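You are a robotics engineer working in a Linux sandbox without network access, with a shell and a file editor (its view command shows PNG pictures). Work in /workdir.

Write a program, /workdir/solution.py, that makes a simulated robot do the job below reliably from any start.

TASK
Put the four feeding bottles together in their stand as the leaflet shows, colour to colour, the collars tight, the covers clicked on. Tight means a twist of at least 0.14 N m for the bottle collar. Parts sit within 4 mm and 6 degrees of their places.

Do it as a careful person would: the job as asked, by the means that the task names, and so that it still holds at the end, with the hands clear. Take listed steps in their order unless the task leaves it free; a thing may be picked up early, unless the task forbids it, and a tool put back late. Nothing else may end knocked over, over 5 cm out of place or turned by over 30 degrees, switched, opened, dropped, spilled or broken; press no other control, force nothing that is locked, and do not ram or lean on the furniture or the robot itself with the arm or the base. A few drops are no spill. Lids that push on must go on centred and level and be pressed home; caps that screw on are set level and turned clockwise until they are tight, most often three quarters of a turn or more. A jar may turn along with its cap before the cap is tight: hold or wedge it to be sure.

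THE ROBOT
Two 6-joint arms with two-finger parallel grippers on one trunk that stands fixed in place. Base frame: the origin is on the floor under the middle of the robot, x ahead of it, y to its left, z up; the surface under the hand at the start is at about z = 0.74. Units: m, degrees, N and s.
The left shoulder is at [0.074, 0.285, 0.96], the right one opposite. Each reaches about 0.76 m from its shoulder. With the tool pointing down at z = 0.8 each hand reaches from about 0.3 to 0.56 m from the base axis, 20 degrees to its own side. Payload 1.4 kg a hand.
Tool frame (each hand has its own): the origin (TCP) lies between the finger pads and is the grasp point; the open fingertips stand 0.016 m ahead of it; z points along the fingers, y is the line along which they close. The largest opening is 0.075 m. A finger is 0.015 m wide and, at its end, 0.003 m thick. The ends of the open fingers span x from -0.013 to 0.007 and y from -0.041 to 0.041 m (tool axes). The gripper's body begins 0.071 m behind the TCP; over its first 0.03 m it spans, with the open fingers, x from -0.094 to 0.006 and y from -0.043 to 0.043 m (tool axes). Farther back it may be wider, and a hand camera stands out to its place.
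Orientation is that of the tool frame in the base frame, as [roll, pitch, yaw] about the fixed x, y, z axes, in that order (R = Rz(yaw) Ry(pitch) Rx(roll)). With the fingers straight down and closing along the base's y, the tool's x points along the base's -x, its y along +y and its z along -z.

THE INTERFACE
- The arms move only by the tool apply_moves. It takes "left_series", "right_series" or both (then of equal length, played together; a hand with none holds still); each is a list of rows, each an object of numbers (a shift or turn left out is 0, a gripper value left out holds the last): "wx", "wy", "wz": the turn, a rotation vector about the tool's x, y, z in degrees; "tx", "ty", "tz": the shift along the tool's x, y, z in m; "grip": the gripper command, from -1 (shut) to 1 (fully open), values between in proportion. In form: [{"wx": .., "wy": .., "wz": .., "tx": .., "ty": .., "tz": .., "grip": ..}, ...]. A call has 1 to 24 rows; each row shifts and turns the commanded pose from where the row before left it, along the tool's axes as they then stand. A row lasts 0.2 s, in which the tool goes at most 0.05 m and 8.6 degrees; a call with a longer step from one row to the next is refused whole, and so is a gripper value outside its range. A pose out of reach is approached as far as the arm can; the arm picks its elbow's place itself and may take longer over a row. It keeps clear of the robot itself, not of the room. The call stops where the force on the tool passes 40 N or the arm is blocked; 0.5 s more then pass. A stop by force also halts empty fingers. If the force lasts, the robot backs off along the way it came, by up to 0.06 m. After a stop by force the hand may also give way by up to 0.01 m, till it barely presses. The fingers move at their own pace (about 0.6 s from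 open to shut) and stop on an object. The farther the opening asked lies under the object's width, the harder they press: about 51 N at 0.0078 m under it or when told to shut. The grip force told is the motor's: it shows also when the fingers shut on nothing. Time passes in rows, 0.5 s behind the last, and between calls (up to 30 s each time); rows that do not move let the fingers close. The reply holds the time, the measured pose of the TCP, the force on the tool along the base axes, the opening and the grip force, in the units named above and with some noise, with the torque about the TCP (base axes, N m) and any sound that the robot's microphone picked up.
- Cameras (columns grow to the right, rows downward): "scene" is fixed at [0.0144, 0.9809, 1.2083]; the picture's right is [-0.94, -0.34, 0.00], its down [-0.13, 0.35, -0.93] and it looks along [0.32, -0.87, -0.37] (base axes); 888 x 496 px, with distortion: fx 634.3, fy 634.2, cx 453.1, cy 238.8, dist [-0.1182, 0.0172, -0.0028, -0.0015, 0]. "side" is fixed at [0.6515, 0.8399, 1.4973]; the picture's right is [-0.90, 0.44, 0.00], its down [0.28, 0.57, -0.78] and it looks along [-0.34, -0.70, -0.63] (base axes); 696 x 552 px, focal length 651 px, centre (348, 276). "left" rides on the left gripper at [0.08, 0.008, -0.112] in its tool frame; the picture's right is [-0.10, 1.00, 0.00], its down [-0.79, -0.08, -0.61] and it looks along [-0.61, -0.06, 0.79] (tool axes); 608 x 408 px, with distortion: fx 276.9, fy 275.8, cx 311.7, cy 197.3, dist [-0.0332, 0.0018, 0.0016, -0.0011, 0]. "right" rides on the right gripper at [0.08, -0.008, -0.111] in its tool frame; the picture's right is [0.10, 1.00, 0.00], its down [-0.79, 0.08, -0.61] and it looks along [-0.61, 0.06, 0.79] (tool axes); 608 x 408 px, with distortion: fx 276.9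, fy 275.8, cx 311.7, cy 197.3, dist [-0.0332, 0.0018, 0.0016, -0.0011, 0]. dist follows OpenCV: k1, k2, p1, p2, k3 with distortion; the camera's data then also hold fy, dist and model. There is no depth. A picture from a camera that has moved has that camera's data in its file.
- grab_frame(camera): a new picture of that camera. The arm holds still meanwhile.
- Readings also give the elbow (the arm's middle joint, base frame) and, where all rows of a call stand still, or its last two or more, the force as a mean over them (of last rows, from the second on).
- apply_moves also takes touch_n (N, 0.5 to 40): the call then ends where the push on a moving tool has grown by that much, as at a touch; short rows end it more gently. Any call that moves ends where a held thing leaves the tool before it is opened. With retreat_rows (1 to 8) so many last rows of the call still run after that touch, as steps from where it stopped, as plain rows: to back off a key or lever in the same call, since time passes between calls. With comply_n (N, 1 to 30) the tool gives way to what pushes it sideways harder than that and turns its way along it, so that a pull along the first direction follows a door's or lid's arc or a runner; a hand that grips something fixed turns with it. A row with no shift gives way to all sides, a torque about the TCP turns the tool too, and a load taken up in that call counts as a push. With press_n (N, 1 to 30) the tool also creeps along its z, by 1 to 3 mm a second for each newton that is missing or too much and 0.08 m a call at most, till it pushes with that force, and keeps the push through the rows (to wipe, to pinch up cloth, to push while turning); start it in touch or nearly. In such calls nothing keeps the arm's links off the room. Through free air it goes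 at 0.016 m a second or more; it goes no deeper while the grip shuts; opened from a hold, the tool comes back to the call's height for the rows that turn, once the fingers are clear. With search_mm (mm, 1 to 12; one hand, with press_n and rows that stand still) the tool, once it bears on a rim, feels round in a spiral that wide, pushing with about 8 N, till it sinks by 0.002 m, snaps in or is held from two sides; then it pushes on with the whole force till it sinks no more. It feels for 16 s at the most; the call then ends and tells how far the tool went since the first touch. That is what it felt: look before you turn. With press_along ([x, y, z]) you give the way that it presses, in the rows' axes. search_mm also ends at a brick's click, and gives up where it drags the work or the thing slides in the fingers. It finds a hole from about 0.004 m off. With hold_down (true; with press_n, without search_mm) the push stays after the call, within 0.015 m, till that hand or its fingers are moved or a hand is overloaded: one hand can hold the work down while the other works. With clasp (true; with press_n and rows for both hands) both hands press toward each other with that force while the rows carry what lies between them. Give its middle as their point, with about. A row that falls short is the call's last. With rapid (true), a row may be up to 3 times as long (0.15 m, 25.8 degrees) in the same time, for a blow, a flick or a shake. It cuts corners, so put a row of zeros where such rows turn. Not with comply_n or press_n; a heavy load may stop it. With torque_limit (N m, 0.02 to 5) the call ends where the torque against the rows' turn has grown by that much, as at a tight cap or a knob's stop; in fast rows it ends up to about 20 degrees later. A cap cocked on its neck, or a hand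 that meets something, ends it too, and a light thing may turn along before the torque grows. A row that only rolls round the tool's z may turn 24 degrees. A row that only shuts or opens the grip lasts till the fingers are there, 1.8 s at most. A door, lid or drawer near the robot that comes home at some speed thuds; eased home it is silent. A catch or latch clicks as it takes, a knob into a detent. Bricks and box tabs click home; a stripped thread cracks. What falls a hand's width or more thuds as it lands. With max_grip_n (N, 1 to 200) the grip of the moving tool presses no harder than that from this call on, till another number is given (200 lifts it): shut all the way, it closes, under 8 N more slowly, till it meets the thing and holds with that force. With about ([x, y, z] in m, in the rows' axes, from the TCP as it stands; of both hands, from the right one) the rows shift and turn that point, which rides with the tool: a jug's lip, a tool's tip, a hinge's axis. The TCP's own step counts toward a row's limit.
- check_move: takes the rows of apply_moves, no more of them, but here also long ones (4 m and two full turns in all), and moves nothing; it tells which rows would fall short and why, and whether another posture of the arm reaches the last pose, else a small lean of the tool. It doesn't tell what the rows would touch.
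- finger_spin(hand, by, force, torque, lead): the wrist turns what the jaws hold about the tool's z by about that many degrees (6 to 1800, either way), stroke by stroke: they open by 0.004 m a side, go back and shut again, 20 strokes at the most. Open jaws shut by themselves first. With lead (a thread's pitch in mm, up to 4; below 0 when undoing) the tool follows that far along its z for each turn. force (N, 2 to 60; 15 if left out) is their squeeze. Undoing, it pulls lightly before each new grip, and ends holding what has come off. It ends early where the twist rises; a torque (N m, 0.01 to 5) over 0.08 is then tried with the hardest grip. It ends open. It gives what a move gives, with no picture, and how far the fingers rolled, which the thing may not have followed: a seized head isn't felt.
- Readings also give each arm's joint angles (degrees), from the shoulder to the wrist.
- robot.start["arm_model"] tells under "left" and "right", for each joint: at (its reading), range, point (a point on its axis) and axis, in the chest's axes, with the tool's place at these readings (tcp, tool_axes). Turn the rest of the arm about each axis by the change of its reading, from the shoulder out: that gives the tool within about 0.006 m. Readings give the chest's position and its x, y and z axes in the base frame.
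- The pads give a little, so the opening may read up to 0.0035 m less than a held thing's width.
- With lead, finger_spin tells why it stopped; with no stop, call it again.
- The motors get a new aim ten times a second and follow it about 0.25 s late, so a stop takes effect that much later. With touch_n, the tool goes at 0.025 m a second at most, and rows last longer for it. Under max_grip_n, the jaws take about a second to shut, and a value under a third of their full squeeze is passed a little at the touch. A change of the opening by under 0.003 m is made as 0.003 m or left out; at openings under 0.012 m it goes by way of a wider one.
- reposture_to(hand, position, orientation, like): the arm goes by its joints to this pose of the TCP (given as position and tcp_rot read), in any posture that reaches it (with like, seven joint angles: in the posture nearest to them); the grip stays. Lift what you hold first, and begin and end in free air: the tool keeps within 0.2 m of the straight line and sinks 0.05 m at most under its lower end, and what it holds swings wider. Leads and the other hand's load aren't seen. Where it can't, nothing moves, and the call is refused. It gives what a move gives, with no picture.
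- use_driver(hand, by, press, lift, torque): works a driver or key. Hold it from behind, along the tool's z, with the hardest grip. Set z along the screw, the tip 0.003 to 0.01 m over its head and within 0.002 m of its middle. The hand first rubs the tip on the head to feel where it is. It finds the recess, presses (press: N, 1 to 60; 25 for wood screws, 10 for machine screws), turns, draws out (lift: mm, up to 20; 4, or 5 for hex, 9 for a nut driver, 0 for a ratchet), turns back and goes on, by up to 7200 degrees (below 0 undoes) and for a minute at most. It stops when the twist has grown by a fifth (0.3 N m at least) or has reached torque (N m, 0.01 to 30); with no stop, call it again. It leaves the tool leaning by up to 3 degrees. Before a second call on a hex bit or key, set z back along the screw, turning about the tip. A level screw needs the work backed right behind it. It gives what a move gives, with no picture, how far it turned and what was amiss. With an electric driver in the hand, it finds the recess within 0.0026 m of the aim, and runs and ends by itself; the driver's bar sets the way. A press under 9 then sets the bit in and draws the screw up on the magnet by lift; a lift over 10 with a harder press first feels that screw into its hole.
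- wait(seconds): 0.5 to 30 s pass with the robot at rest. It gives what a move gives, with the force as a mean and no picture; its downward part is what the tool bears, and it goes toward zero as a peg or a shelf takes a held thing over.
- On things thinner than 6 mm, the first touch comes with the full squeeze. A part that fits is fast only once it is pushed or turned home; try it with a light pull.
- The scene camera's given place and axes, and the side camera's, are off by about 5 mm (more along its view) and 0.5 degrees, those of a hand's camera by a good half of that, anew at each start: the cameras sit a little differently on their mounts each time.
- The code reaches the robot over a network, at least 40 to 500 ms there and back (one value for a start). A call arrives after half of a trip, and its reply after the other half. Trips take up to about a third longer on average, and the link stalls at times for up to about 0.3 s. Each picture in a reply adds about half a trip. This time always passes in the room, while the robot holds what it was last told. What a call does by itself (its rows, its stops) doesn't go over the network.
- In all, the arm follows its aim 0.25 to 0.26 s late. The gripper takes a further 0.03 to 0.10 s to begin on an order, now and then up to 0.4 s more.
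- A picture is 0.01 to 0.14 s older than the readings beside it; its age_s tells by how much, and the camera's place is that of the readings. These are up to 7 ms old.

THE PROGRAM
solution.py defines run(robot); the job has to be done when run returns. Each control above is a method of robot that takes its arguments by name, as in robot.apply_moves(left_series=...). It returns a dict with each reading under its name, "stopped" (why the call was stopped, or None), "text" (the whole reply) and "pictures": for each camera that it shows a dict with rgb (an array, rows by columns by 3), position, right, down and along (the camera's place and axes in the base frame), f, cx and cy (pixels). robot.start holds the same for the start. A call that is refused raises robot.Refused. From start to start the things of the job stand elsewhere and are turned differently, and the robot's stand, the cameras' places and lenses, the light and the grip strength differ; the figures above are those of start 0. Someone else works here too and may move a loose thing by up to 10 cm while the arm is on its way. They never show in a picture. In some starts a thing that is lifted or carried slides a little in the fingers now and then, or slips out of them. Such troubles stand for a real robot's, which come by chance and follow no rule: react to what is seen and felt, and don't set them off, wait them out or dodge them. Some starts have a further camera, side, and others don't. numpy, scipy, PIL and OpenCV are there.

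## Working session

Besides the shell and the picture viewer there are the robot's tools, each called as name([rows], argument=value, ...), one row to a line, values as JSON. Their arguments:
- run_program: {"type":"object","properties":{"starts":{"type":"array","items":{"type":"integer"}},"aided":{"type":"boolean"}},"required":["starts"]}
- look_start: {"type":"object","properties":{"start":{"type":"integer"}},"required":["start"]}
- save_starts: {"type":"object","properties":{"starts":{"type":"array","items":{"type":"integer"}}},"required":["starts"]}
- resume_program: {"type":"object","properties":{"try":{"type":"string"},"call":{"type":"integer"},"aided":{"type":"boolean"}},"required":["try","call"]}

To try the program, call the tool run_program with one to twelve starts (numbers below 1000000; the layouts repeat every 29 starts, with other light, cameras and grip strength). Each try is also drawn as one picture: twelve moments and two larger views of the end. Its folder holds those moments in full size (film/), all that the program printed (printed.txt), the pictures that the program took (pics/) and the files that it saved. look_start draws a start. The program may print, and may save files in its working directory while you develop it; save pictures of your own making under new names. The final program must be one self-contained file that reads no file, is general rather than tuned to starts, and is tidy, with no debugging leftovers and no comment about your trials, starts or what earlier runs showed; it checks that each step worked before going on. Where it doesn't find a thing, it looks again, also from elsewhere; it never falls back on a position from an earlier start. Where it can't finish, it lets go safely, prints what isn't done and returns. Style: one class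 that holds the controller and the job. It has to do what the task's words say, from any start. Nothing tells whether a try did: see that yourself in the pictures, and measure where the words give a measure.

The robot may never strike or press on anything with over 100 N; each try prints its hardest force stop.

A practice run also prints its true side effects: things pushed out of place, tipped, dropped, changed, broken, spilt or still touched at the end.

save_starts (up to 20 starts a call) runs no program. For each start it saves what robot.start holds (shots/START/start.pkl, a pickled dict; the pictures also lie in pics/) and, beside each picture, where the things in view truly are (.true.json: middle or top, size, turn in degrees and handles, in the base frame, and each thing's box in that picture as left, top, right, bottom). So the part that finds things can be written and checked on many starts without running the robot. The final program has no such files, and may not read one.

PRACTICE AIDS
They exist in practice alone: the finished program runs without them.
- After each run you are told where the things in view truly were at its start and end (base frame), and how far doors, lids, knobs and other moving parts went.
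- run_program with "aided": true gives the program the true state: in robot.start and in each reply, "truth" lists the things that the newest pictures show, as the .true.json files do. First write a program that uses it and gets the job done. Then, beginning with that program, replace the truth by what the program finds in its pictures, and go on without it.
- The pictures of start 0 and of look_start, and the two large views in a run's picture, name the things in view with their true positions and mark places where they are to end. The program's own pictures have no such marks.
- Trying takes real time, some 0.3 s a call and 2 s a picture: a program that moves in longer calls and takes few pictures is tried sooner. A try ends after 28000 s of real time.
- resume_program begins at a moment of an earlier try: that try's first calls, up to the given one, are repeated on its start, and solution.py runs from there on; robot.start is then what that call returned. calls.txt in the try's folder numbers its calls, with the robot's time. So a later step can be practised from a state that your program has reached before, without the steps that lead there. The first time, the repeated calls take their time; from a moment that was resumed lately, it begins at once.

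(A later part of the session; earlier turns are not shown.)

run_program(starts=[151,152,153,154,155,156,157,158,159,160,161,162])

```text
start 151: the program ran to its end; ended at 2103 s after 1292 calls; force stops 0; side effects: none; picture: runs/051_start151/film.png
truly, at the start (base frame, m): bottle stand middle [0.591, 0.083, 0.758], turned -91.0 degrees; feeding bottle middle [0.468, 0.106, 0.802], turned 31.0 degrees; vent tube middle [0.37, 0.208, 0.751], turned 135.0 degrees; latex teat middle [0.214, -0.132, 0.76], turned -142.0 degrees; feeding bottle middle [0.354, 0.04, 0.802], turned 73.0 degrees; vent tube middle [0.383, 0.136, 0.751], turned 96.0 degrees; latex teat middle [0.257, -0.392, 0.76], turned -165.0 degrees; feeding bottle middle [0.267, 0.305, 0.802], turned -73.0 degrees; vent tube middle [0.331, -0.142, 0.751], turned 63.0 degrees; latex teat middle [0.348, -0.075, 0.76], turned 74.0 degrees; feeding bottle middle [0.612, 0.369, 0.802], turned -163.0 degrees; vent tube middle [0.483, -0.014, 0.751], turned 2.0 degrees; latex teat middle [0.347, -0.323, 0.76], turned 7.0 degrees; bottle collar middle [0.508, -0.158, 0.75], turned 161.0 degrees; teat cover middle [0.591, -0.314, 0.765], turned -37.0 degrees; bottle collar middle [0.493, -0.552, 0.75], turned -140.0 degrees
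truly, at the end (base frame, m): bottle stand middle [0.599, 0.084, 0.758], turned -89.0 degrees; feeding bottle middle [0.6, 0.218, 0.81], turned 168.0 degrees; vent tube middle [0.601, 0.219, 0.831], turned -110.0 degrees; latex teat middle [0.602, 0.128, 0.894], turned 79.0 degrees; feeding bottle middle [0.603, 0.128, 0.81], turned 168.0 degrees; vent tube middle [0.602, 0.128, 0.831], turned -179.0 degrees; latex teat middle [0.607, -0.051, 0.894], turned -161.0 degrees; feeding bottle middle [0.604, 0.038, 0.81], turned -7.0 degrees; vent tube middle [0.607, -0.051, 0.831], turned -16.0 degrees; latex teat middle [0.601, 0.218, 0.894], turned -87.0 degrees; feeding bottle middle [0.607, -0.051, 0.81], turned 18.0 degrees; vent tube middle [0.605, 0.038, 0.831], turned -99.0 degrees; latex teat middle [0.606, 0.039, 0.894], turned -101.0 degrees; bottle collar middle [0.6, 0.218, 0.87], turned 164.0 degrees; teat cover middle [0.6, 0.218, 0.896], turned 34.0 degrees; bottle collar middle [0.603, 0.128, 0.87], turned 32.0 degrees
The teat for the green ring: the teat does not sit in its place.
The collar for the green ring: it is not where it was.
The cover for the green ring: the left hand does not get to its place.
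All four bottles are put together.

start 152: the program ran to its end; ended at 1691 s after 1031 calls; force stops 0; side effects: none; picture: runs/051_start152/film.png
truly, at the start (base frame, m): bottle stand middle [0.476, -0.05, 0.758], turned -90.0 degrees; feeding bottle middle [0.541, 0.265, 0.802], turned 23.0 degrees; vent tube middle [0.278, 0.157, 0.755], turned -125.0 degrees; latex teat middle [0.286, -0.142, 0.76], turned -88.0 degrees; feeding bottle middle [0.543, 0.399, 0.802], turned -97.0 degrees; vent tube middle [0.338, -0.024, 0.754], turned -37.0 degrees; latex teat middle [0.363, -0.435, 0.76], turned 45.0 degrees; feeding bottle middle [0.29, 0.24, 0.802], turned 97.0 degrees; vent tube middle [0.282, 0.302, 0.751], turned 90.0 degrees; latex teat middle [0.283, -0.238, 0.76], turned -115.0 degrees; feeding bottle middle [0.607, 0.066, 0.802], turned -10.0 degrees; vent tube middle [0.584, -0.167, 0.751], turned 134.0 degrees; latex teat middle [0.245, -0.015, 0.76], turned -22.0 degrees; bottle collar middle [0.394, -0.317, 0.75], turned 171.0 degrees; teat cover middle [0.39, -0.105, 0.765], turned 172.0 degrees; bottle collar middle [0.488, -0.604, 0.75], turned 79.0 degrees
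truly, at the end (base frame, m): bottle stand middle [0.476, -0.05, 0.758], turned -90.0 degrees; feeding bottle middle [0.48, 0.085, 0.81], turned -153.0 degrees; vent tube middle [0.48, -0.006, 0.831], turned -96.0 degrees; latex teat middle [0.48, -0.006, 0.894], turned 146.0 degrees; feeding bottle middle [0.48, -0.005, 0.81], turned 26.0 degrees; vent tube middle [0.481, -0.096, 0.831], turned -2.0 degrees; latex teat middle [0.48, -0.186, 0.894], turned -26.0 degrees; feeding bottle middle [0.481, -0.096, 0.81], turned -66.0 degrees; vent tube middle [0.481, 0.085, 0.831], turned -28.0 degrees; latex teat middle [0.48, -0.096, 0.894], turned -130.0 degrees; feeding bottle middle [0.48, -0.186, 0.81], turned -122.0 degrees; vent tube middle [0.48, -0.186, 0.831], turned -107.0 degrees; latex teat middle [0.481, 0.085, 0.894], turned -51.0 degrees; bottle collar middle [0.48, 0.085, 0.87], turned -135.0 degrees; teat cover middle [0.48, 0.085, 0.896], turned 152.0 degrees; bottle collar middle [0.48, -0.005, 0.87], turned 171.0 degrees
The teat for the green ring: the teat does not sit in its place.
All four bottles are put together.

start 153: the program ran to its end; ended at 1548 s after 1064 calls; force stops 0; side effects: none; picture: runs/051_start153/film.png
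truly, at the start (base frame, m): bottle stand middle [0.516, 0.044, 0.758], turned -91.0 degrees; feeding bottle middle [0.502, 0.504, 0.802], turned 113.0 degrees; vent tube middle [0.411, 0.199, 0.755], turned -26.0 degrees; latex teat middle [0.435, -0.3, 0.76], turned 120.0 degrees; feeding bottle middle [0.415, 0.421, 0.802], turned 43.0 degrees; vent tube middle [0.619, 0.158, 0.751], turned 91.0 degrees; latex teat middle [0.72, -0.053, 0.76], turned -128.0 degrees; feeding bottle middle [0.655, 0.35, 0.802], turned 130.0 degrees; vent tube middle [0.329, 0.146, 0.755], turned -65.0 degrees; latex teat middle [0.412, -0.096, 0.76], turned 46.0 degrees; feeding bottle middle [0.478, 0.309, 0.802], turned -86.0 degrees; vent tube middle [0.628, 0.251, 0.751], turned 20.0 degrees; latex teat middle [0.369, -0.013, 0.76], turned 101.0 degrees; bottle collar middle [0.685, -0.165, 0.75], turned 60.0 degrees; teat cover middle [0.545, -0.387, 0.765], turned -67.0 degrees; bottle collar middle [0.678, 0.034, 0.75], turned -41.0 degrees
truly, at the end (base frame, m): bottle stand middle [0.517, 0.044, 0.758], turned -91.0 degrees; feeding bottle middle [0.524, 0.178, 0.81], turned -69.0 degrees; vent tube middle [0.518, -0.091, 0.831], turned 73.0 degrees; latex teat middle [0.518, -0.091, 0.894], turned -19.0 degrees; feeding bottle middle [0.523, 0.089, 0.81], turned -34.0 degrees; vent tube middle [0.521, -0.001, 0.831], turned -14.0 degrees; latex teat middle [0.523, 0.088, 0.894], turned -117.0 degrees; feeding bottle middle [0.521, -0.001, 0.81], turned -47.0 degrees; vent tube middle [0.523, 0.089, 0.831], turned 72.0 degrees; latex teat middle [0.521, -0.001, 0.894], turned -69.0 degrees; feeding bottle middle [0.519, -0.091, 0.81], turned 76.0 degrees; vent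 tube middle [0.524, 0.178, 0.831], turned -52.0 degrees; latex teat middle [0.523, 0.178, 0.894], turned -17.0 degrees; bottle collar middle [0.524, 0.178, 0.87], turned 67.0 degrees; teat cover middle [0.524, 0.178, 0.896], turned 3.0 degrees; bottle collar middle [0.7, 0.016, 0.75], turned -57.0 degrees
The bottle for the pink ring: the fingers have missed it.
The teat for the yellow ring: it does not show in the fingers.
The collar for the blue ring: no hand can get it to its place.
The collar for the blue ring: no hand can get it to its place.
The collar for the blue ring: no hand can get it to its place.
The collar for the blue ring: no hand can get it to its place.
The collar for the blue ring: no hand can get it to its place.
The collar for the blue ring: no hand can get it to its place.
The collar for the blue ring: no hand can get it to its place.
The collar for the blue ring: no hand can get it to its place.
The collar for the blue ring: no hand can get it to its place.
Not done: a blue collar, a blue cover.

start 154: the program ran to its end; ended at 1641 s after 966 calls; force stops 0; side effects: none; picture: runs/051_start154/film.png
truly, at the start (base frame, m): bottle stand middle [0.426, 0.0, 0.758], turned -90.0 degrees; feeding bottle middle [0.607, 0.05, 0.802], turned -86.0 degrees; vent tube middle [0.449, 0.403, 0.751], turned 169.0 degrees; latex teat middle [0.252, -0.183, 0.76], turned 48.0 degrees; feeding bottle middle [0.348, 0.268, 0.802], turned -1.0 degrees; vent tube middle [0.206, 0.014, 0.751], turned 180.0 degrees; latex teat middle [0.233, -0.256, 0.76], turned -60.0 degrees; feeding bottle middle [0.62, 0.422, 0.802], turned -39.0 degrees; vent tube middle [0.548, 0.235, 0.751], turned -117.0 degrees; latex teat middle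 [0.466, -0.306, 0.76], turned -26.0 degrees; feeding bottle middle [0.253, 0.341, 0.802], turned -87.0 degrees; vent tube middle [0.325, -0.019, 0.751], turned -79.0 degrees; latex teat middle [0.565, -0.126, 0.76], turned -128.0 degrees; bottle collar middle [0.379, -0.273, 0.75], turned -6.0 degrees; teat cover middle [0.523, 0.05, 0.765], turned -45.0 degrees; bottle collar middle [0.635, -0.02, 0.75], turned 170.0 degrees
truly, at the end (base frame, m): bottle stand middle [0.426, 0.0, 0.758], turned -90.0 degrees; feeding bottle middle [0.43, 0.135, 0.81], turned 168.0 degrees; vent tube middle [0.431, 0.134, 0.831], turned 19.0 degrees; latex teat middle [0.431, 0.044, 0.894], turned 39.0 degrees; feeding bottle middle [0.431, 0.044, 0.81], turned -133.0 degrees; vent tube middle [0.429, -0.136, 0.831], turned -72.0 degrees; latex teat middle [0.43, -0.046, 0.894], turned -119.0 degrees; feeding bottle middle [0.43, -0.046, 0.81], turned 148.0 degrees; vent tube middle [0.43, 0.044, 0.831], turned 85.0 degrees; latex teat middle [0.429, -0.135, 0.894], turned -125.0 degrees; feeding bottle middle [0.429, -0.135, 0.81], turned 143.0 degrees; vent tube middle [0.43, -0.046, 0.831], turned -34.0 degrees; latex teat middle [0.431, 0.134, 0.894], turned 148.0 degrees; bottle collar middle [0.43, 0.135, 0.87], turned -178.0 degrees; teat cover middle [0.43, 0.135, 0.896], turned 15.0 degrees; bottle collar middle [0.431, 0.044, 0.87], turned -69.0 degrees
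The teat for the green ring: the teat does not sit in its place.
The collar for the green ring: it is not where it was.
All four bottles are put together.

start 155: the program ran to its end; ended at 2314 s after 1202 calls; force stops 0; side effects: none; picture: runs/051_start155/film.png
truly, at the start (base frame, m): bottle stand middle [0.41, 0.166, 0.758], turned -88.0 degrees; feeding bottle middle [0.354, 0.567, 0.802], turned -111.0 degrees; vent tube middle [0.264, 0.24, 0.755], turned 31.0 degrees; latex teat middle [0.321, -0.302, 0.76], turned 159.0 degrees; feeding bottle middle [0.546, 0.342, 0.802], turned -67.0 degrees; vent tube middle [0.333, 0.11, 0.755], turned -88.0 degrees; latex teat middle [0.315, -0.095, 0.76], turned -25.0 degrees; feeding bottle middle [0.435, 0.423, 0.802], turned -52.0 degrees; vent tube middle [0.342, -0.015, 0.751], turned -103.0 degrees; latex teat middle [0.231, 0.142, 0.76], turned 78.0 degrees; feeding bottle middle [0.482, 0.542, 0.802], turned 66.0 degrees; vent tube middle [0.205, -0.069, 0.751], turned 18.0 degrees; latex teat middle [0.544, -0.306, 0.76], turned 147.0 degrees; bottle collar middle [0.265, -0.193, 0.75], turned 40.0 degrees; teat cover middle [0.567, -0.051, 0.765], turned 160.0 degrees; bottle collar middle [0.515, 0.096, 0.75], turned 90.0 degrees
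truly, at the end (base frame, m): bottle stand middle [0.41, 0.166, 0.758], turned -88.0 degrees; feeding bottle middle [0.41, 0.301, 0.81], turned -178.0 degrees; vent tube middle [0.411, 0.301, 0.831], turned -110.0 degrees; latex teat middle [0.311, -0.151, 0.762], turned -149.0 degrees; feeding bottle middle [0.412, 0.212, 0.81], turned -83.0 degrees; vent tube middle [0.413, 0.212, 0.831], turned 140.0 degrees; latex teat middle [0.416, 0.121, 0.768], turned 124.0 degrees; feeding bottle middle [0.257, -0.085, 0.764], turned -141.0 degrees; vent tube middle [0.418, 0.033, 0.831], turned 7.0 degrees; feeding bottle middle [0.419, 0.032, 0.81], turned -120.0 degrees; vent tube middle [0.27, -0.101, 0.763], turned -135.0 degrees; latex teat middle [0.418, 0.032, 0.894], turned 79.0 degrees; bottle collar middle [0.41, 0.301, 0.87], turned -176.0 degrees; teat cover middle [0.41, 0.301, 0.896], turned -130.0 degrees; bottle collar middle [0.412, 0.212, 0.874], turned 141.0 degrees; teat cover middle [0.688, -0.125, 0.765], turned -174.0 degrees
The collar for the yellow ring: the teat does not sit in its place.
The teat for the yellow ring: the left arm has not arrived.
The teat for the yellow ring: the teat does not sit in its place.
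The teat for the yellow ring: it, or the stand, is nowhere to be seen.
The teat for the yellow ring: it, or the stand, is nowhere to be seen.
The collar for the blue ring: the teat does not sit in its place.
The teat for the blue ring: it, or the stand, is nowhere to be seen.
The teat for the blue ring: it, or the stand, is nowhere to be seen.
The teat for the blue ring: it, or the stand, is nowhere to be seen.
Not done: a yellow teat, a yellow teat, a blue collar, a yellow collar, a blue cover, a yellow cover.

start 156: the program ran to its end; ended at 1892 s after 1022 calls; force stops 0; side effects: none; picture: runs/051_start156/film.png
truly, at the start (base frame, m): bottle stand middle [0.465, -0.042, 0.758], turned -90.0 degrees; feeding bottle middle [0.315, 0.265, 0.802], turned 161.0 degrees; vent tube middle [0.376, 0.057, 0.759], turned 8.0 degrees; latex teat middle [0.353, -0.22, 0.76], turned 50.0 degrees; feeding bottle middle [0.537, 0.216, 0.802], turned -128.0 degrees; vent tube middle [0.599, 0.083, 0.751], turned -88.0 degrees; latex teat middle [0.276, -0.181, 0.76], turned -73.0 degrees; feeding bottle middle [0.456, 0.314, 0.802], turned -38.0 degrees; vent tube middle [0.547, -0.034, 0.751], turned 49.0 degrees; latex teat middle [0.355, -0.553, 0.76], turned -44.0 degrees; feeding bottle middle [0.719, 0.177, 0.802], turned 57.0 degrees; vent tube middle [0.605, 0.021, 0.751], turned -71.0 degrees; latex teat middle [0.361, -0.442, 0.76], turned -89.0 degrees; bottle collar middle [0.299, -0.468, 0.75], turned -160.0 degrees; teat cover middle [0.68, -0.556, 0.765], turned 91.0 degrees; bottle collar middle [0.443, -0.313, 0.75], turned -44.0 degrees
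truly, at the end (base frame, m): bottle stand middle [0.466, -0.042, 0.758], turned -90.0 degrees; feeding bottle middle [0.469, 0.095, 0.81], turned -67.0 degrees; vent tube middle [0.468, 0.095, 0.831], turned -124.0 degrees; latex teat middle [0.47, 0.003, 0.894], turned -121.0 degrees; feeding bottle middle [0.47, 0.003, 0.81], turned -9.0 degrees; vent tube middle [0.47, 0.003, 0.831], turned -34.0 degrees; latex teat middle [0.468, 0.095, 0.894], turned 125.0 degrees; feeding bottle middle [0.47, -0.088, 0.81], turned -153.0 degrees; vent tube middle [0.47, -0.178, 0.831], turned 11.0 degrees; latex teat middle [0.47, -0.178, 0.894], turned -99.0 degrees; feeding bottle middle [0.47, -0.178, 0.81], turned -96.0 degrees; vent tube middle [0.47, -0.089, 0.831], turned 32.0 degrees; latex teat middle [0.471, -0.088, 0.894], turned -85.0 degrees; bottle collar middle [0.469, 0.095, 0.87], turned -48.0 degrees; teat cover middle [0.469, 0.095, 0.896], turned 148.0 degrees; bottle collar middle [0.47, 0.003, 0.87], turned -15.0 degrees
All four bottles are put together.

start 157: the program ran to its end; ended at 1525 s after 1071 calls; force stops 0; side effects: none; picture: runs/051_start157/film.png
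truly, at the start (base frame, m): bottle stand middle [0.548, 0.015, 0.758], turned 88.0 degrees; feeding bottle middle [0.491, 0.292, 0.802], turned -86.0 degrees; vent tube middle [0.284, 0.319, 0.751], turned -123.0 degrees; latex teat middle [0.343, -0.35, 0.76], turned 84.0 degrees; feeding bottle middle [0.412, 0.306, 0.802], turned 174.0 degrees; vent tube middle [0.422, 0.202, 0.751], turned 3.0 degrees; latex teat middle [0.434, 0.002, 0.76], turned 26.0 degrees; feeding bottle middle [0.461, 0.391, 0.802], turned 45.0 degrees; vent tube middle [0.395, 0.054, 0.751], turned 112.0 degrees; latex teat middle [0.288, -0.345, 0.76], turned 6.0 degrees; feeding bottle middle [0.314, 0.483, 0.802], turned -127.0 degrees; vent tube middle [0.219, -0.172, 0.751], turned 176.0 degrees; latex teat middle [0.249, -0.22, 0.76], turned 95.0 degrees; bottle collar middle [0.437, -0.322, 0.75], turned -98.0 degrees; teat cover middle [0.404, -0.18, 0.765], turned 170.0 degrees; bottle collar middle [0.322, -0.508, 0.75], turned 101.0 degrees
truly, at the end (base frame, m): bottle stand middle [0.554, 0.014, 0.758], turned 90.0 degrees; feeding bottle middle [0.55, -0.121, 0.81], turned 46.0 degrees; vent tube middle [0.553, 0.15, 0.831], turned -67.0 degrees; latex teat middle [0.55, -0.12, 0.894], turned -155.0 degrees; feeding bottle middle [0.55, -0.03, 0.81], turned 61.0 degrees; vent tube middle [0.551, 0.059, 0.831], turned -159.0 degrees; latex teat middle [0.553, 0.15, 0.894], turned -90.0 degrees; feeding bottle middle [0.552, 0.06, 0.81], turned 107.0 degrees; vent tube middle [0.551, -0.031, 0.831], turned 20.0 degrees; latex teat middle [0.551, -0.031, 0.894], turned -102.0 degrees; feeding bottle middle [0.553, 0.149, 0.81], turned -6.0 degrees; vent tube middle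 [0.55, -0.12, 0.831], turned -99.0 degrees; latex teat middle [0.552, 0.059, 0.894], turned -75.0 degrees; bottle collar middle [0.55, -0.121, 0.87], turned -86.0 degrees; teat cover middle [0.55, -0.121, 0.896], turned 170.0 degrees; bottle collar middle [0.55, -0.03, 0.87], turned -144.0 degrees
All four bottles are put together.

start 158: the program ran to its end; ended at 1498 s after 967 calls; force stops 0; side effects: none; picture: runs/051_start158/film.png
truly, at the start (base frame, m): bottle stand middle [0.397, 0.132, 0.758], turned -92.0 degrees; feeding bottle middle [0.543, 0.519, 0.802], turned 17.0 degrees; vent tube middle [0.578, 0.328, 0.751], turned -150.0 degrees; latex teat middle [0.246, 0.08, 0.76], turned 40.0 degrees; feeding bottle middle [0.438, 0.414, 0.802], turned -11.0 degrees; vent tube middle [0.512, 0.319, 0.751], turned -144.0 degrees; latex teat middle [0.405, -0.29, 0.76], turned -80.0 degrees; feeding bottle middle [0.536, 0.21, 0.802], turned 86.0 degrees; vent tube middle [0.342, 0.191, 0.751], turned -176.0 degrees; latex teat middle [0.293, 0.012, 0.76], turned 65.0 degrees; feeding bottle middle [0.587, 0.44, 0.802], turned -77.0 degrees; vent tube middle [0.576, 0.086, 0.751], turned -101.0 degrees; latex teat middle [0.24, -0.2, 0.76], turned 7.0 degrees; bottle collar middle [0.427, -0.123, 0.75], turned 60.0 degrees; teat cover middle [0.645, -0.077, 0.765], turned 132.0 degrees; bottle collar middle [0.494, 0.053, 0.75], turned 102.0 degrees
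truly, at the end (base frame, m): bottle stand middle [0.397, 0.132, 0.758], turned -92.0 degrees; feeding bottle middle [0.406, 0.267, 0.81], turned -122.0 degrees; vent tube middle [0.406, 0.268, 0.831], turned -60.0 degrees; latex teat middle [0.406, 0.268, 0.894], turned 33.0 degrees; feeding bottle middle [0.403, 0.176, 0.81], turned 134.0 degrees; vent tube middle [0.403, 0.175, 0.831], turned -25.0 degrees; latex teat middle [0.397, -0.002, 0.894], turned -123.0 degrees; feeding bottle middle [0.401, 0.086, 0.81], turned -31.0 degrees; vent tube middle [0.401, 0.086, 0.831], turned 152.0 degrees; latex teat middle [0.403, 0.175, 0.894], turned 10.0 degrees; feeding bottle middle [0.397, -0.002, 0.81], turned 138.0 degrees; vent tube middle [0.397, -0.002, 0.831], turned 25.0 degrees; latex teat middle [0.401, 0.086, 0.894], turned -21.0 degrees; bottle collar middle [0.406, 0.267, 0.87], turned 171.0 degrees; teat cover middle [0.406, 0.267, 0.896], turned 172.0 degrees; bottle collar middle [0.403, 0.176, 0.87], turned -153.0 degrees
All four bottles are put together.

start 159: the program ran to its end; ended at 1502 s after 982 calls; force stops 0; side effects: none; picture: runs/051_start159/film.png
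truly, at the start (base frame, m): bottle stand middle [0.417, 0.118, 0.758], turned -79.0 degrees; feeding bottle middle [0.472, 0.639, 0.802], turned -106.0 degrees; vent tube middle [0.213, 0.44, 0.75], turned 113.0 degrees; latex teat middle [0.258, -0.093, 0.76], turned -102.0 degrees; feeding bottle middle [0.527, 0.541, 0.802], turned -160.0 degrees; vent tube middle [0.251, 0.511, 0.751], turned -174.0 degrees; latex teat middle [0.279, -0.168, 0.76], turned 49.0 degrees; feeding bottle middle [0.567, 0.341, 0.802], turned -140.0 degrees; vent tube middle [0.391, 0.403, 0.751], turned -59.0 degrees; latex teat middle [0.296, 0.099, 0.76], turned -83.0 degrees; feeding bottle middle [0.391, 0.492, 0.802], turned 55.0 degrees; vent tube middle [0.572, 0.247, 0.751], turned 10.0 degrees; latex teat middle [0.307, -0.251, 0.76], turned -180.0 degrees; bottle collar middle [0.381, -0.198, 0.75], turned -99.0 degrees; teat cover middle [0.566, -0.118, 0.765], turned -120.0 degrees; bottle collar middle [0.225, 0.009, 0.75], turned -12.0 degrees
truly, at the end (base frame, m): bottle stand middle [0.417, 0.117, 0.758], turned -79.0 degrees; feeding bottle middle [0.396, 0.25, 0.81], turned 118.0 degrees; vent tube middle [0.412, 0.163, 0.831], turned -170.0 degrees; latex teat middle [0.413, 0.163, 0.894], turned 163.0 degrees; feeding bottle middle [0.413, 0.163, 0.81], turned 8.0 degrees; vent tube middle [0.396, 0.251, 0.831], turned 59.0 degrees; latex teat middle [0.43, 0.075, 0.894], turned -45.0 degrees; feeding bottle middle [0.43, 0.074, 0.81], turned 57.0 degrees; vent tube middle [0.43, 0.075, 0.831], turned 1.0 degrees; latex teat middle [0.397, 0.25, 0.894], turned -141.0 degrees; feeding bottle middle [0.446, -0.015, 0.81], turned 62.0 degrees; vent tube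 middle [0.446, -0.015, 0.831], turned 130.0 degrees; latex teat middle [0.446, -0.015, 0.894], turned -52.0 degrees; bottle collar middle [0.396, 0.25, 0.87], turned 46.0 degrees; teat cover middle [0.396, 0.25, 0.896], turned -70.0 degrees; bottle collar middle [0.413, 0.163, 0.87], turned -157.0 degrees
All four bottles are put together.

start 160: the program ran to its end; ended at 1563 s after 1023 calls; force stops 0; side effects: none; picture: runs/051_start160/film.png
truly, at the start (base frame, m): bottle stand middle [0.418, 0.112, 0.758], turned -94.0 degrees; feeding bottle middle [0.577, 0.454, 0.802], turned -44.0 degrees; vent tube middle [0.22, 0.113, 0.751], turned -165.0 degrees; latex teat middle [0.214, 0.019, 0.76], turned 72.0 degrees; feeding bottle middle [0.511, 0.359, 0.802], turned -16.0 degrees; vent tube middle [0.316, 0.063, 0.751], turned 103.0 degrees; latex teat middle [0.605, 0.075, 0.76], turned -147.0 degrees; feeding bottle middle [0.283, 0.423, 0.802], turned -171.0 degrees; vent tube middle [0.214, 0.328, 0.754], turned 107.0 degrees; latex teat middle [0.257, -0.175, 0.76], turned 43.0 degrees; feeding bottle middle [0.412, 0.38, 0.802], turned 144.0 degrees; vent tube middle [0.533, 0.161, 0.751], turned 68.0 degrees; latex teat middle [0.524, -0.271, 0.76], turned -98.0 degrees; bottle collar middle [0.31, -0.005, 0.75], turned 134.0 degrees; teat cover middle [0.605, -0.002, 0.765], turned -45.0 degrees; bottle collar middle [0.291, -0.255, 0.75], turned 159.0 degrees
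truly, at the end (base frame, m): bottle stand middle [0.418, 0.112, 0.758], turned -94.0 degrees; feeding bottle middle [0.431, 0.246, 0.81], turned 171.0 degrees; vent tube middle [0.418, 0.067, 0.831], turned 34.0 degrees; latex teat middle [0.425, 0.155, 0.894], turned 73.0 degrees; feeding bottle middle [0.424, 0.156, 0.81], turned -167.0 degrees; vent tube middle [0.413, -0.024, 0.831], turned 88.0 degrees; latex teat middle [0.432, 0.246, 0.894], turned 126.0 degrees; feeding bottle middle [0.418, 0.067, 0.81], turned 4.0 degrees; vent tube middle [0.431, 0.246, 0.831], turned -72.0 degrees; latex teat middle [0.418, 0.068, 0.894], turned -52.0 degrees; feeding bottle middle [0.413, -0.023, 0.81], turned -19.0 degrees; vent tube middle [0.425, 0.155, 0.831], turned -64.0 degrees; latex teat middle [0.414, -0.024, 0.894], turned -170.0 degrees; bottle collar middle [0.431, 0.246, 0.87], turned -143.0 degrees; teat cover middle [0.431, 0.246, 0.896], turned 3.0 degrees; bottle collar middle [0.424, 0.156, 0.87], turned -61.0 degrees
The vent for the pink ring: the left arm was stopped: stopped in row 3 (left hand): the held thing left the tool; the commanded pose is now the measured one.
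All four bottles are put together.

start 161: the program ran to its end; ended at 1792 s after 1026 calls; force stops 0; side effects: none; picture: runs/051_start161/film.png
truly, at the start (base frame, m): bottle stand middle [0.462, -0.029, 0.758], turned -92.0 degrees; feeding bottle middle [0.371, 0.332, 0.802], turned -51.0 degrees; vent tube middle [0.325, 0.051, 0.755], turned 105.0 degrees; latex teat middle [0.206, 0.102, 0.76], turned 78.0 degrees; feeding bottle middle [0.474, 0.263, 0.802], turned 6.0 degrees; vent tube middle [0.324, 0.422, 0.751], turned 82.0 degrees; latex teat middle [0.315, -0.08, 0.76], turned -170.0 degrees; feeding bottle middle [0.643, 0.352, 0.802], turned -23.0 degrees; vent tube middle [0.219, 0.234, 0.75], turned 60.0 degrees; latex teat middle [0.297, -0.336, 0.76], turned -7.0 degrees; feeding bottle middle [0.246, 0.298, 0.802], turned -171.0 degrees; vent tube middle [0.562, 0.035, 0.751], turned 163.0 degrees; latex teat middle [0.242, -0.109, 0.76], turned -2.0 degrees; bottle collar middle [0.661, -0.328, 0.75], turned 169.0 degrees; teat cover middle [0.339, -0.452, 0.765], turned -165.0 degrees; bottle collar middle [0.522, -0.28, 0.75], turned 145.0 degrees
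truly, at the end (base frame, m): bottle stand middle [0.462, -0.029, 0.758], turned -92.0 degrees; feeding bottle middle [0.472, 0.105, 0.81], turned 163.0 degrees; vent tube middle [0.464, -0.075, 0.831], turned -127.0 degrees; latex teat middle [0.471, 0.105, 0.894], turned -130.0 degrees; feeding bottle middle [0.468, 0.016, 0.81], turned -122.0 degrees; vent tube middle [0.471, 0.105, 0.831], turned -12.0 degrees; latex teat middle [0.468, 0.016, 0.894], turned 104.0 degrees; feeding bottle middle [0.464, -0.075, 0.81], turned 53.0 degrees; vent tube middle [0.468, 0.016, 0.831], turned 58.0 degrees; latex teat middle [0.461, -0.166, 0.894], turned -37.0 degrees; feeding bottle middle [0.461, -0.165, 0.81], turned 83.0 degrees; vent tube middle [0.46, -0.165, 0.831], turned -9.0 degrees; latex teat middle [0.464, -0.076, 0.894], turned 75.0 degrees; bottle collar middle [0.472, 0.105, 0.87], turned -50.0 degrees; teat cover middle [0.472, 0.105, 0.896], turned -156.0 degrees; bottle collar middle [0.468, 0.016, 0.87], turned -93.0 degrees
The vent for the blue ring: it is not where it was.
The vent for the blue ring: it is not where it was.
All four bottles are put together.

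start 162: the program ran to its end; ended at 1665 s after 980 calls; force stops 0; side effects: none; picture: runs/051_start162/film.png
truly, at the start (base frame, m): bottle stand middle [0.476, 0.0, 0.758], turned -90.0 degrees; feeding bottle middle [0.482, 0.314, 0.802], turned -25.0 degrees; vent tube middle [0.411, 0.376, 0.751], turned 163.0 degrees; latex teat middle [0.357, -0.284, 0.76], turned 45.0 degrees; feeding bottle middle [0.564, 0.105, 0.802], turned 179.0 degrees; vent tube middle [0.615, 0.006, 0.751], turned -73.0 degrees; latex teat middle [0.534, -0.362, 0.76], turned -179.0 degrees; feeding bottle middle [0.638, 0.171, 0.802], turned -22.0 degrees; vent tube middle [0.576, 0.236, 0.751], turned -136.0 degrees; latex teat middle [0.275, -0.275, 0.76], turned -98.0 degrees; feeding bottle middle [0.368, 0.279, 0.802], turned 70.0 degrees; vent tube middle [0.382, 0.049, 0.755], turned -97.0 degrees; latex teat middle [0.358, -0.103, 0.76], turned 149.0 degrees; bottle collar middle [0.378, -0.472, 0.75], turned 98.0 degrees; teat cover middle [0.629, -0.5, 0.765], turned 18.0 degrees; bottle collar middle [0.62, -0.251, 0.75], turned 2.0 degrees
truly, at the end (base frame, m): bottle stand middle [0.476, 0.0, 0.758], turned -90.0 degrees; feeding bottle middle [0.481, 0.136, 0.81], turned 170.0 degrees; vent tube middle [0.481, 0.136, 0.831], turned -3.0 degrees; latex teat middle [0.481, -0.045, 0.894], turned 98.0 degrees; feeding bottle middle [0.482, 0.045, 0.81], turned 26.0 degrees; vent tube middle [0.481, -0.136, 0.831], turned 103.0 degrees; latex teat middle [0.481, -0.136, 0.894], turned 98.0 degrees; feeding bottle middle [0.482, -0.045, 0.81], turned -132.0 degrees; vent tube middle [0.482, 0.046, 0.831], turned -17.0 degrees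; latex teat middle [0.482, 0.046, 0.894], turned 171.0 degrees; feeding bottle middle [0.481, -0.135, 0.81], turned -83.0 degrees; vent tube middle [0.482, -0.045, 0.831], turned 75.0 degrees; latex teat middle [0.481, 0.136, 0.894], turned 105.0 degrees; bottle collar middle [0.481, 0.136, 0.87], turned -156.0 degrees; teat cover middle [0.481, 0.136, 0.896], turned 88.0 degrees; bottle collar middle [0.482, 0.045, 0.87], turned 69.0 degrees
All four bottles are put together.
```

```bash
cd /workdir && cat tools/near.py; for s in 153 155; do echo == $s; grep -n wait runs/051_start$s/calls.txt | cut -c1-100; ls runs/051_start$s/pics | wc -l; done; sed -n 1,3p runs/051_start153/calls.txt | cut -c1-300
```

```text
"""near.py run start:call:before:after ... : the program's pictures round these calls"""
import sys,glob,cv2,numpy as np
rows=[];W=int(sys.argv[2]) ;H=W*408//608
for a in sys.argv[3:]:
    s,c,b,n=map(int,a.split(':'));d='/workdir/runs/%s_start%d'%(sys.argv[1],s)
    calls=[int(l.split()[0]) for l in open(d+'/calls.txt') if 'grab_frame' in l]
    f=sorted([p for p in glob.glob(d+'/pics/*.png') if '/000_' not in p],key=lambda n:int(n.split('/')[-1].split('_')[0]));assert len(f)==len(calls)
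    i=np.searchsorted(calls,c)
    for k in range(i-b,i+n):
        im=cv2.resize(cv2.imread(f[k]),(W,H),interpolation=cv2.INTER_AREA);cv2.putText(im,'%d #%d'%(s,calls[k]),(5,18),0,.6,(0,255,255),2);rows.append(im)
N=1824//W
while len(rows)%N: rows.append(0*rows[0])
cv2.imwrite('/workdir/v/a.jpg',np.vstack([np.hstack(rows[i:i+N]) for i in range(0,len(rows),N)]))
== 153
100:100 157.4 s wait
103:103 160.6 s wait
435:435 649.0 s wait
451:451 662.4 s wait
860:860 1287.0 s wait
862:862 1289.3 s wait
863:863 1290.9 s wait
864:864 1292.0 s wait
865:865 1293.6 s wait
866:866 1294.6 s wait
867:867 1296.3 s wait
868:868 1297.4 s wait
869:869 1299.1 s wait
870:870 1300.2 s wait
871:871 1301.8 s wait
872:872 1302.9 s wait
873:873 1304.5 s wait
874:874 1305.6 s wait
875:875 1307.2 s wait
876:876 1308.3 s wait
877:877 1309.9 s wait
878:878 1311.0 s wait
442
== 155
623:623 960.5 s wait
624:624 961.7 s wait
637:637 986.6 s wait
657:657 1036.2 s wait
730:730 1148.9 s wait
731:731 1150.1 s wait
795:795 1324.9 s wait
796:796 1326.0 s wait
864:864 1499.8 s wait
865:865 1500.9 s wait
911:911 1597.6 s wait
912:912 1598.7 s wait
976:976 1780.4 s wait
977:977 1781.6 s wait
1042:1042 1966.9 s wait
1043:1043 1968.1 s wait
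1109:1109 2144.5 s wait
1110:1110 2145.7 s wait
646
1 2.6 s apply_moves
2 5.2 s apply_moves
3 5.2 s grab_frame
```

```bash
cd /workdir && python3 tools/near.py 051 456 153:100:6:2 155:623:8:12 && sed -n 76,108p runs/051_start153/calls.txt | tr '\n' ';'; echo; sed -n 595,660p runs/051_start155/calls.txt | sed 's/apply_moves/am/' | tr '\n' ';'
```

```text
76 114.6 s apply_moves;77 115.4 s apply_moves;78 116.2 s apply_moves;79 117.0 s apply_moves;80 117.8 s apply_moves;81 118.6 s apply_moves;82 120.3 s apply_moves;83 121.0 s apply_moves;84 122.3 s apply_moves;85 123.3 s apply_moves;86 124.7 s apply_moves;87 124.8 s grab_frame;88 128.0 s apply_moves;89 128.1 s grab_frame;90 143.6 s apply_moves;91 147.4 s apply_moves;92 147.5 s grab_frame;93 149.1 s apply_moves;94 149.9 s apply_moves;95 150.7 s apply_moves;96 150.8 s grab_frame;97 152.0 s apply_moves;98 152.8 s apply_moves;99 156.3 s apply_moves;100 157.4 s wait;101 158.4 s apply_moves;102 159.5 s apply_moves;103 160.6 s wait;104 163.2 s apply_moves;105 163.3 s grab_frame;106 165.3 s apply_moves;107 165.3 s grab_frame;108 177.8 s apply_moves;
595 925.4 s grab_frame;596 926.8 s am;597 927.7 s am;598 928.5 s am;599 929.4 s am;600 930.8 s am;601 930.9 s grab_frame;602 932.3 s am;603 933.3 s am;604 934.2 s am;605 935.0 s am;606 935.8 s am;607 936.7 s am;608 937.7 s am;609 938.7 s am;610 939.8 s am;611 940.8 s am;612 942.0 s am;613 943.0 s am;614 944.2 s am;615 944.4 s grab_frame;616 946.8 s am;617 947.0 s grab_frame;618 952.5 s am;619 955.7 s am;620 955.8 s grab_frame;621 958.9 s am;622 959.0 s grab_frame;623 960.5 s wait;624 961.7 s wait;625 967.1 s am;626 969.2 s am;627 969.3 s grab_frame;628 971.2 s am;629 971.3 s grab_frame;630 972.8 s am;631 973.6 s am;632 975.5 s am;633 976.9 s am;634 977.0 s grab_frame;635 981.6 s am;636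 985.5 s am;637 986.6 s wait;638 988.0 s am;639 988.4 s grab_frame;640 1005.2 s am;641 1005.4 s grab_frame;642 1011.2 s am;643 1012.0 s am;644 1012.9 s am;645 1013.9 s am;646 1014.0 s grab_frame;647 1022.2 s am;648 1023.0 s am;649 1023.8 s am;650 1024.7 s am;651 1025.5 s am;652 1026.3 s am;653 1027.1 s am;654 1028.2 s am;655 1029.4 s am;656 1029.5 s grab_frame;657 1036.2 s wait;658 1038.9 s am;659 1039.0 s grab_frame;660 1042.0 s am;
```

View /workdir/v/a.jpg

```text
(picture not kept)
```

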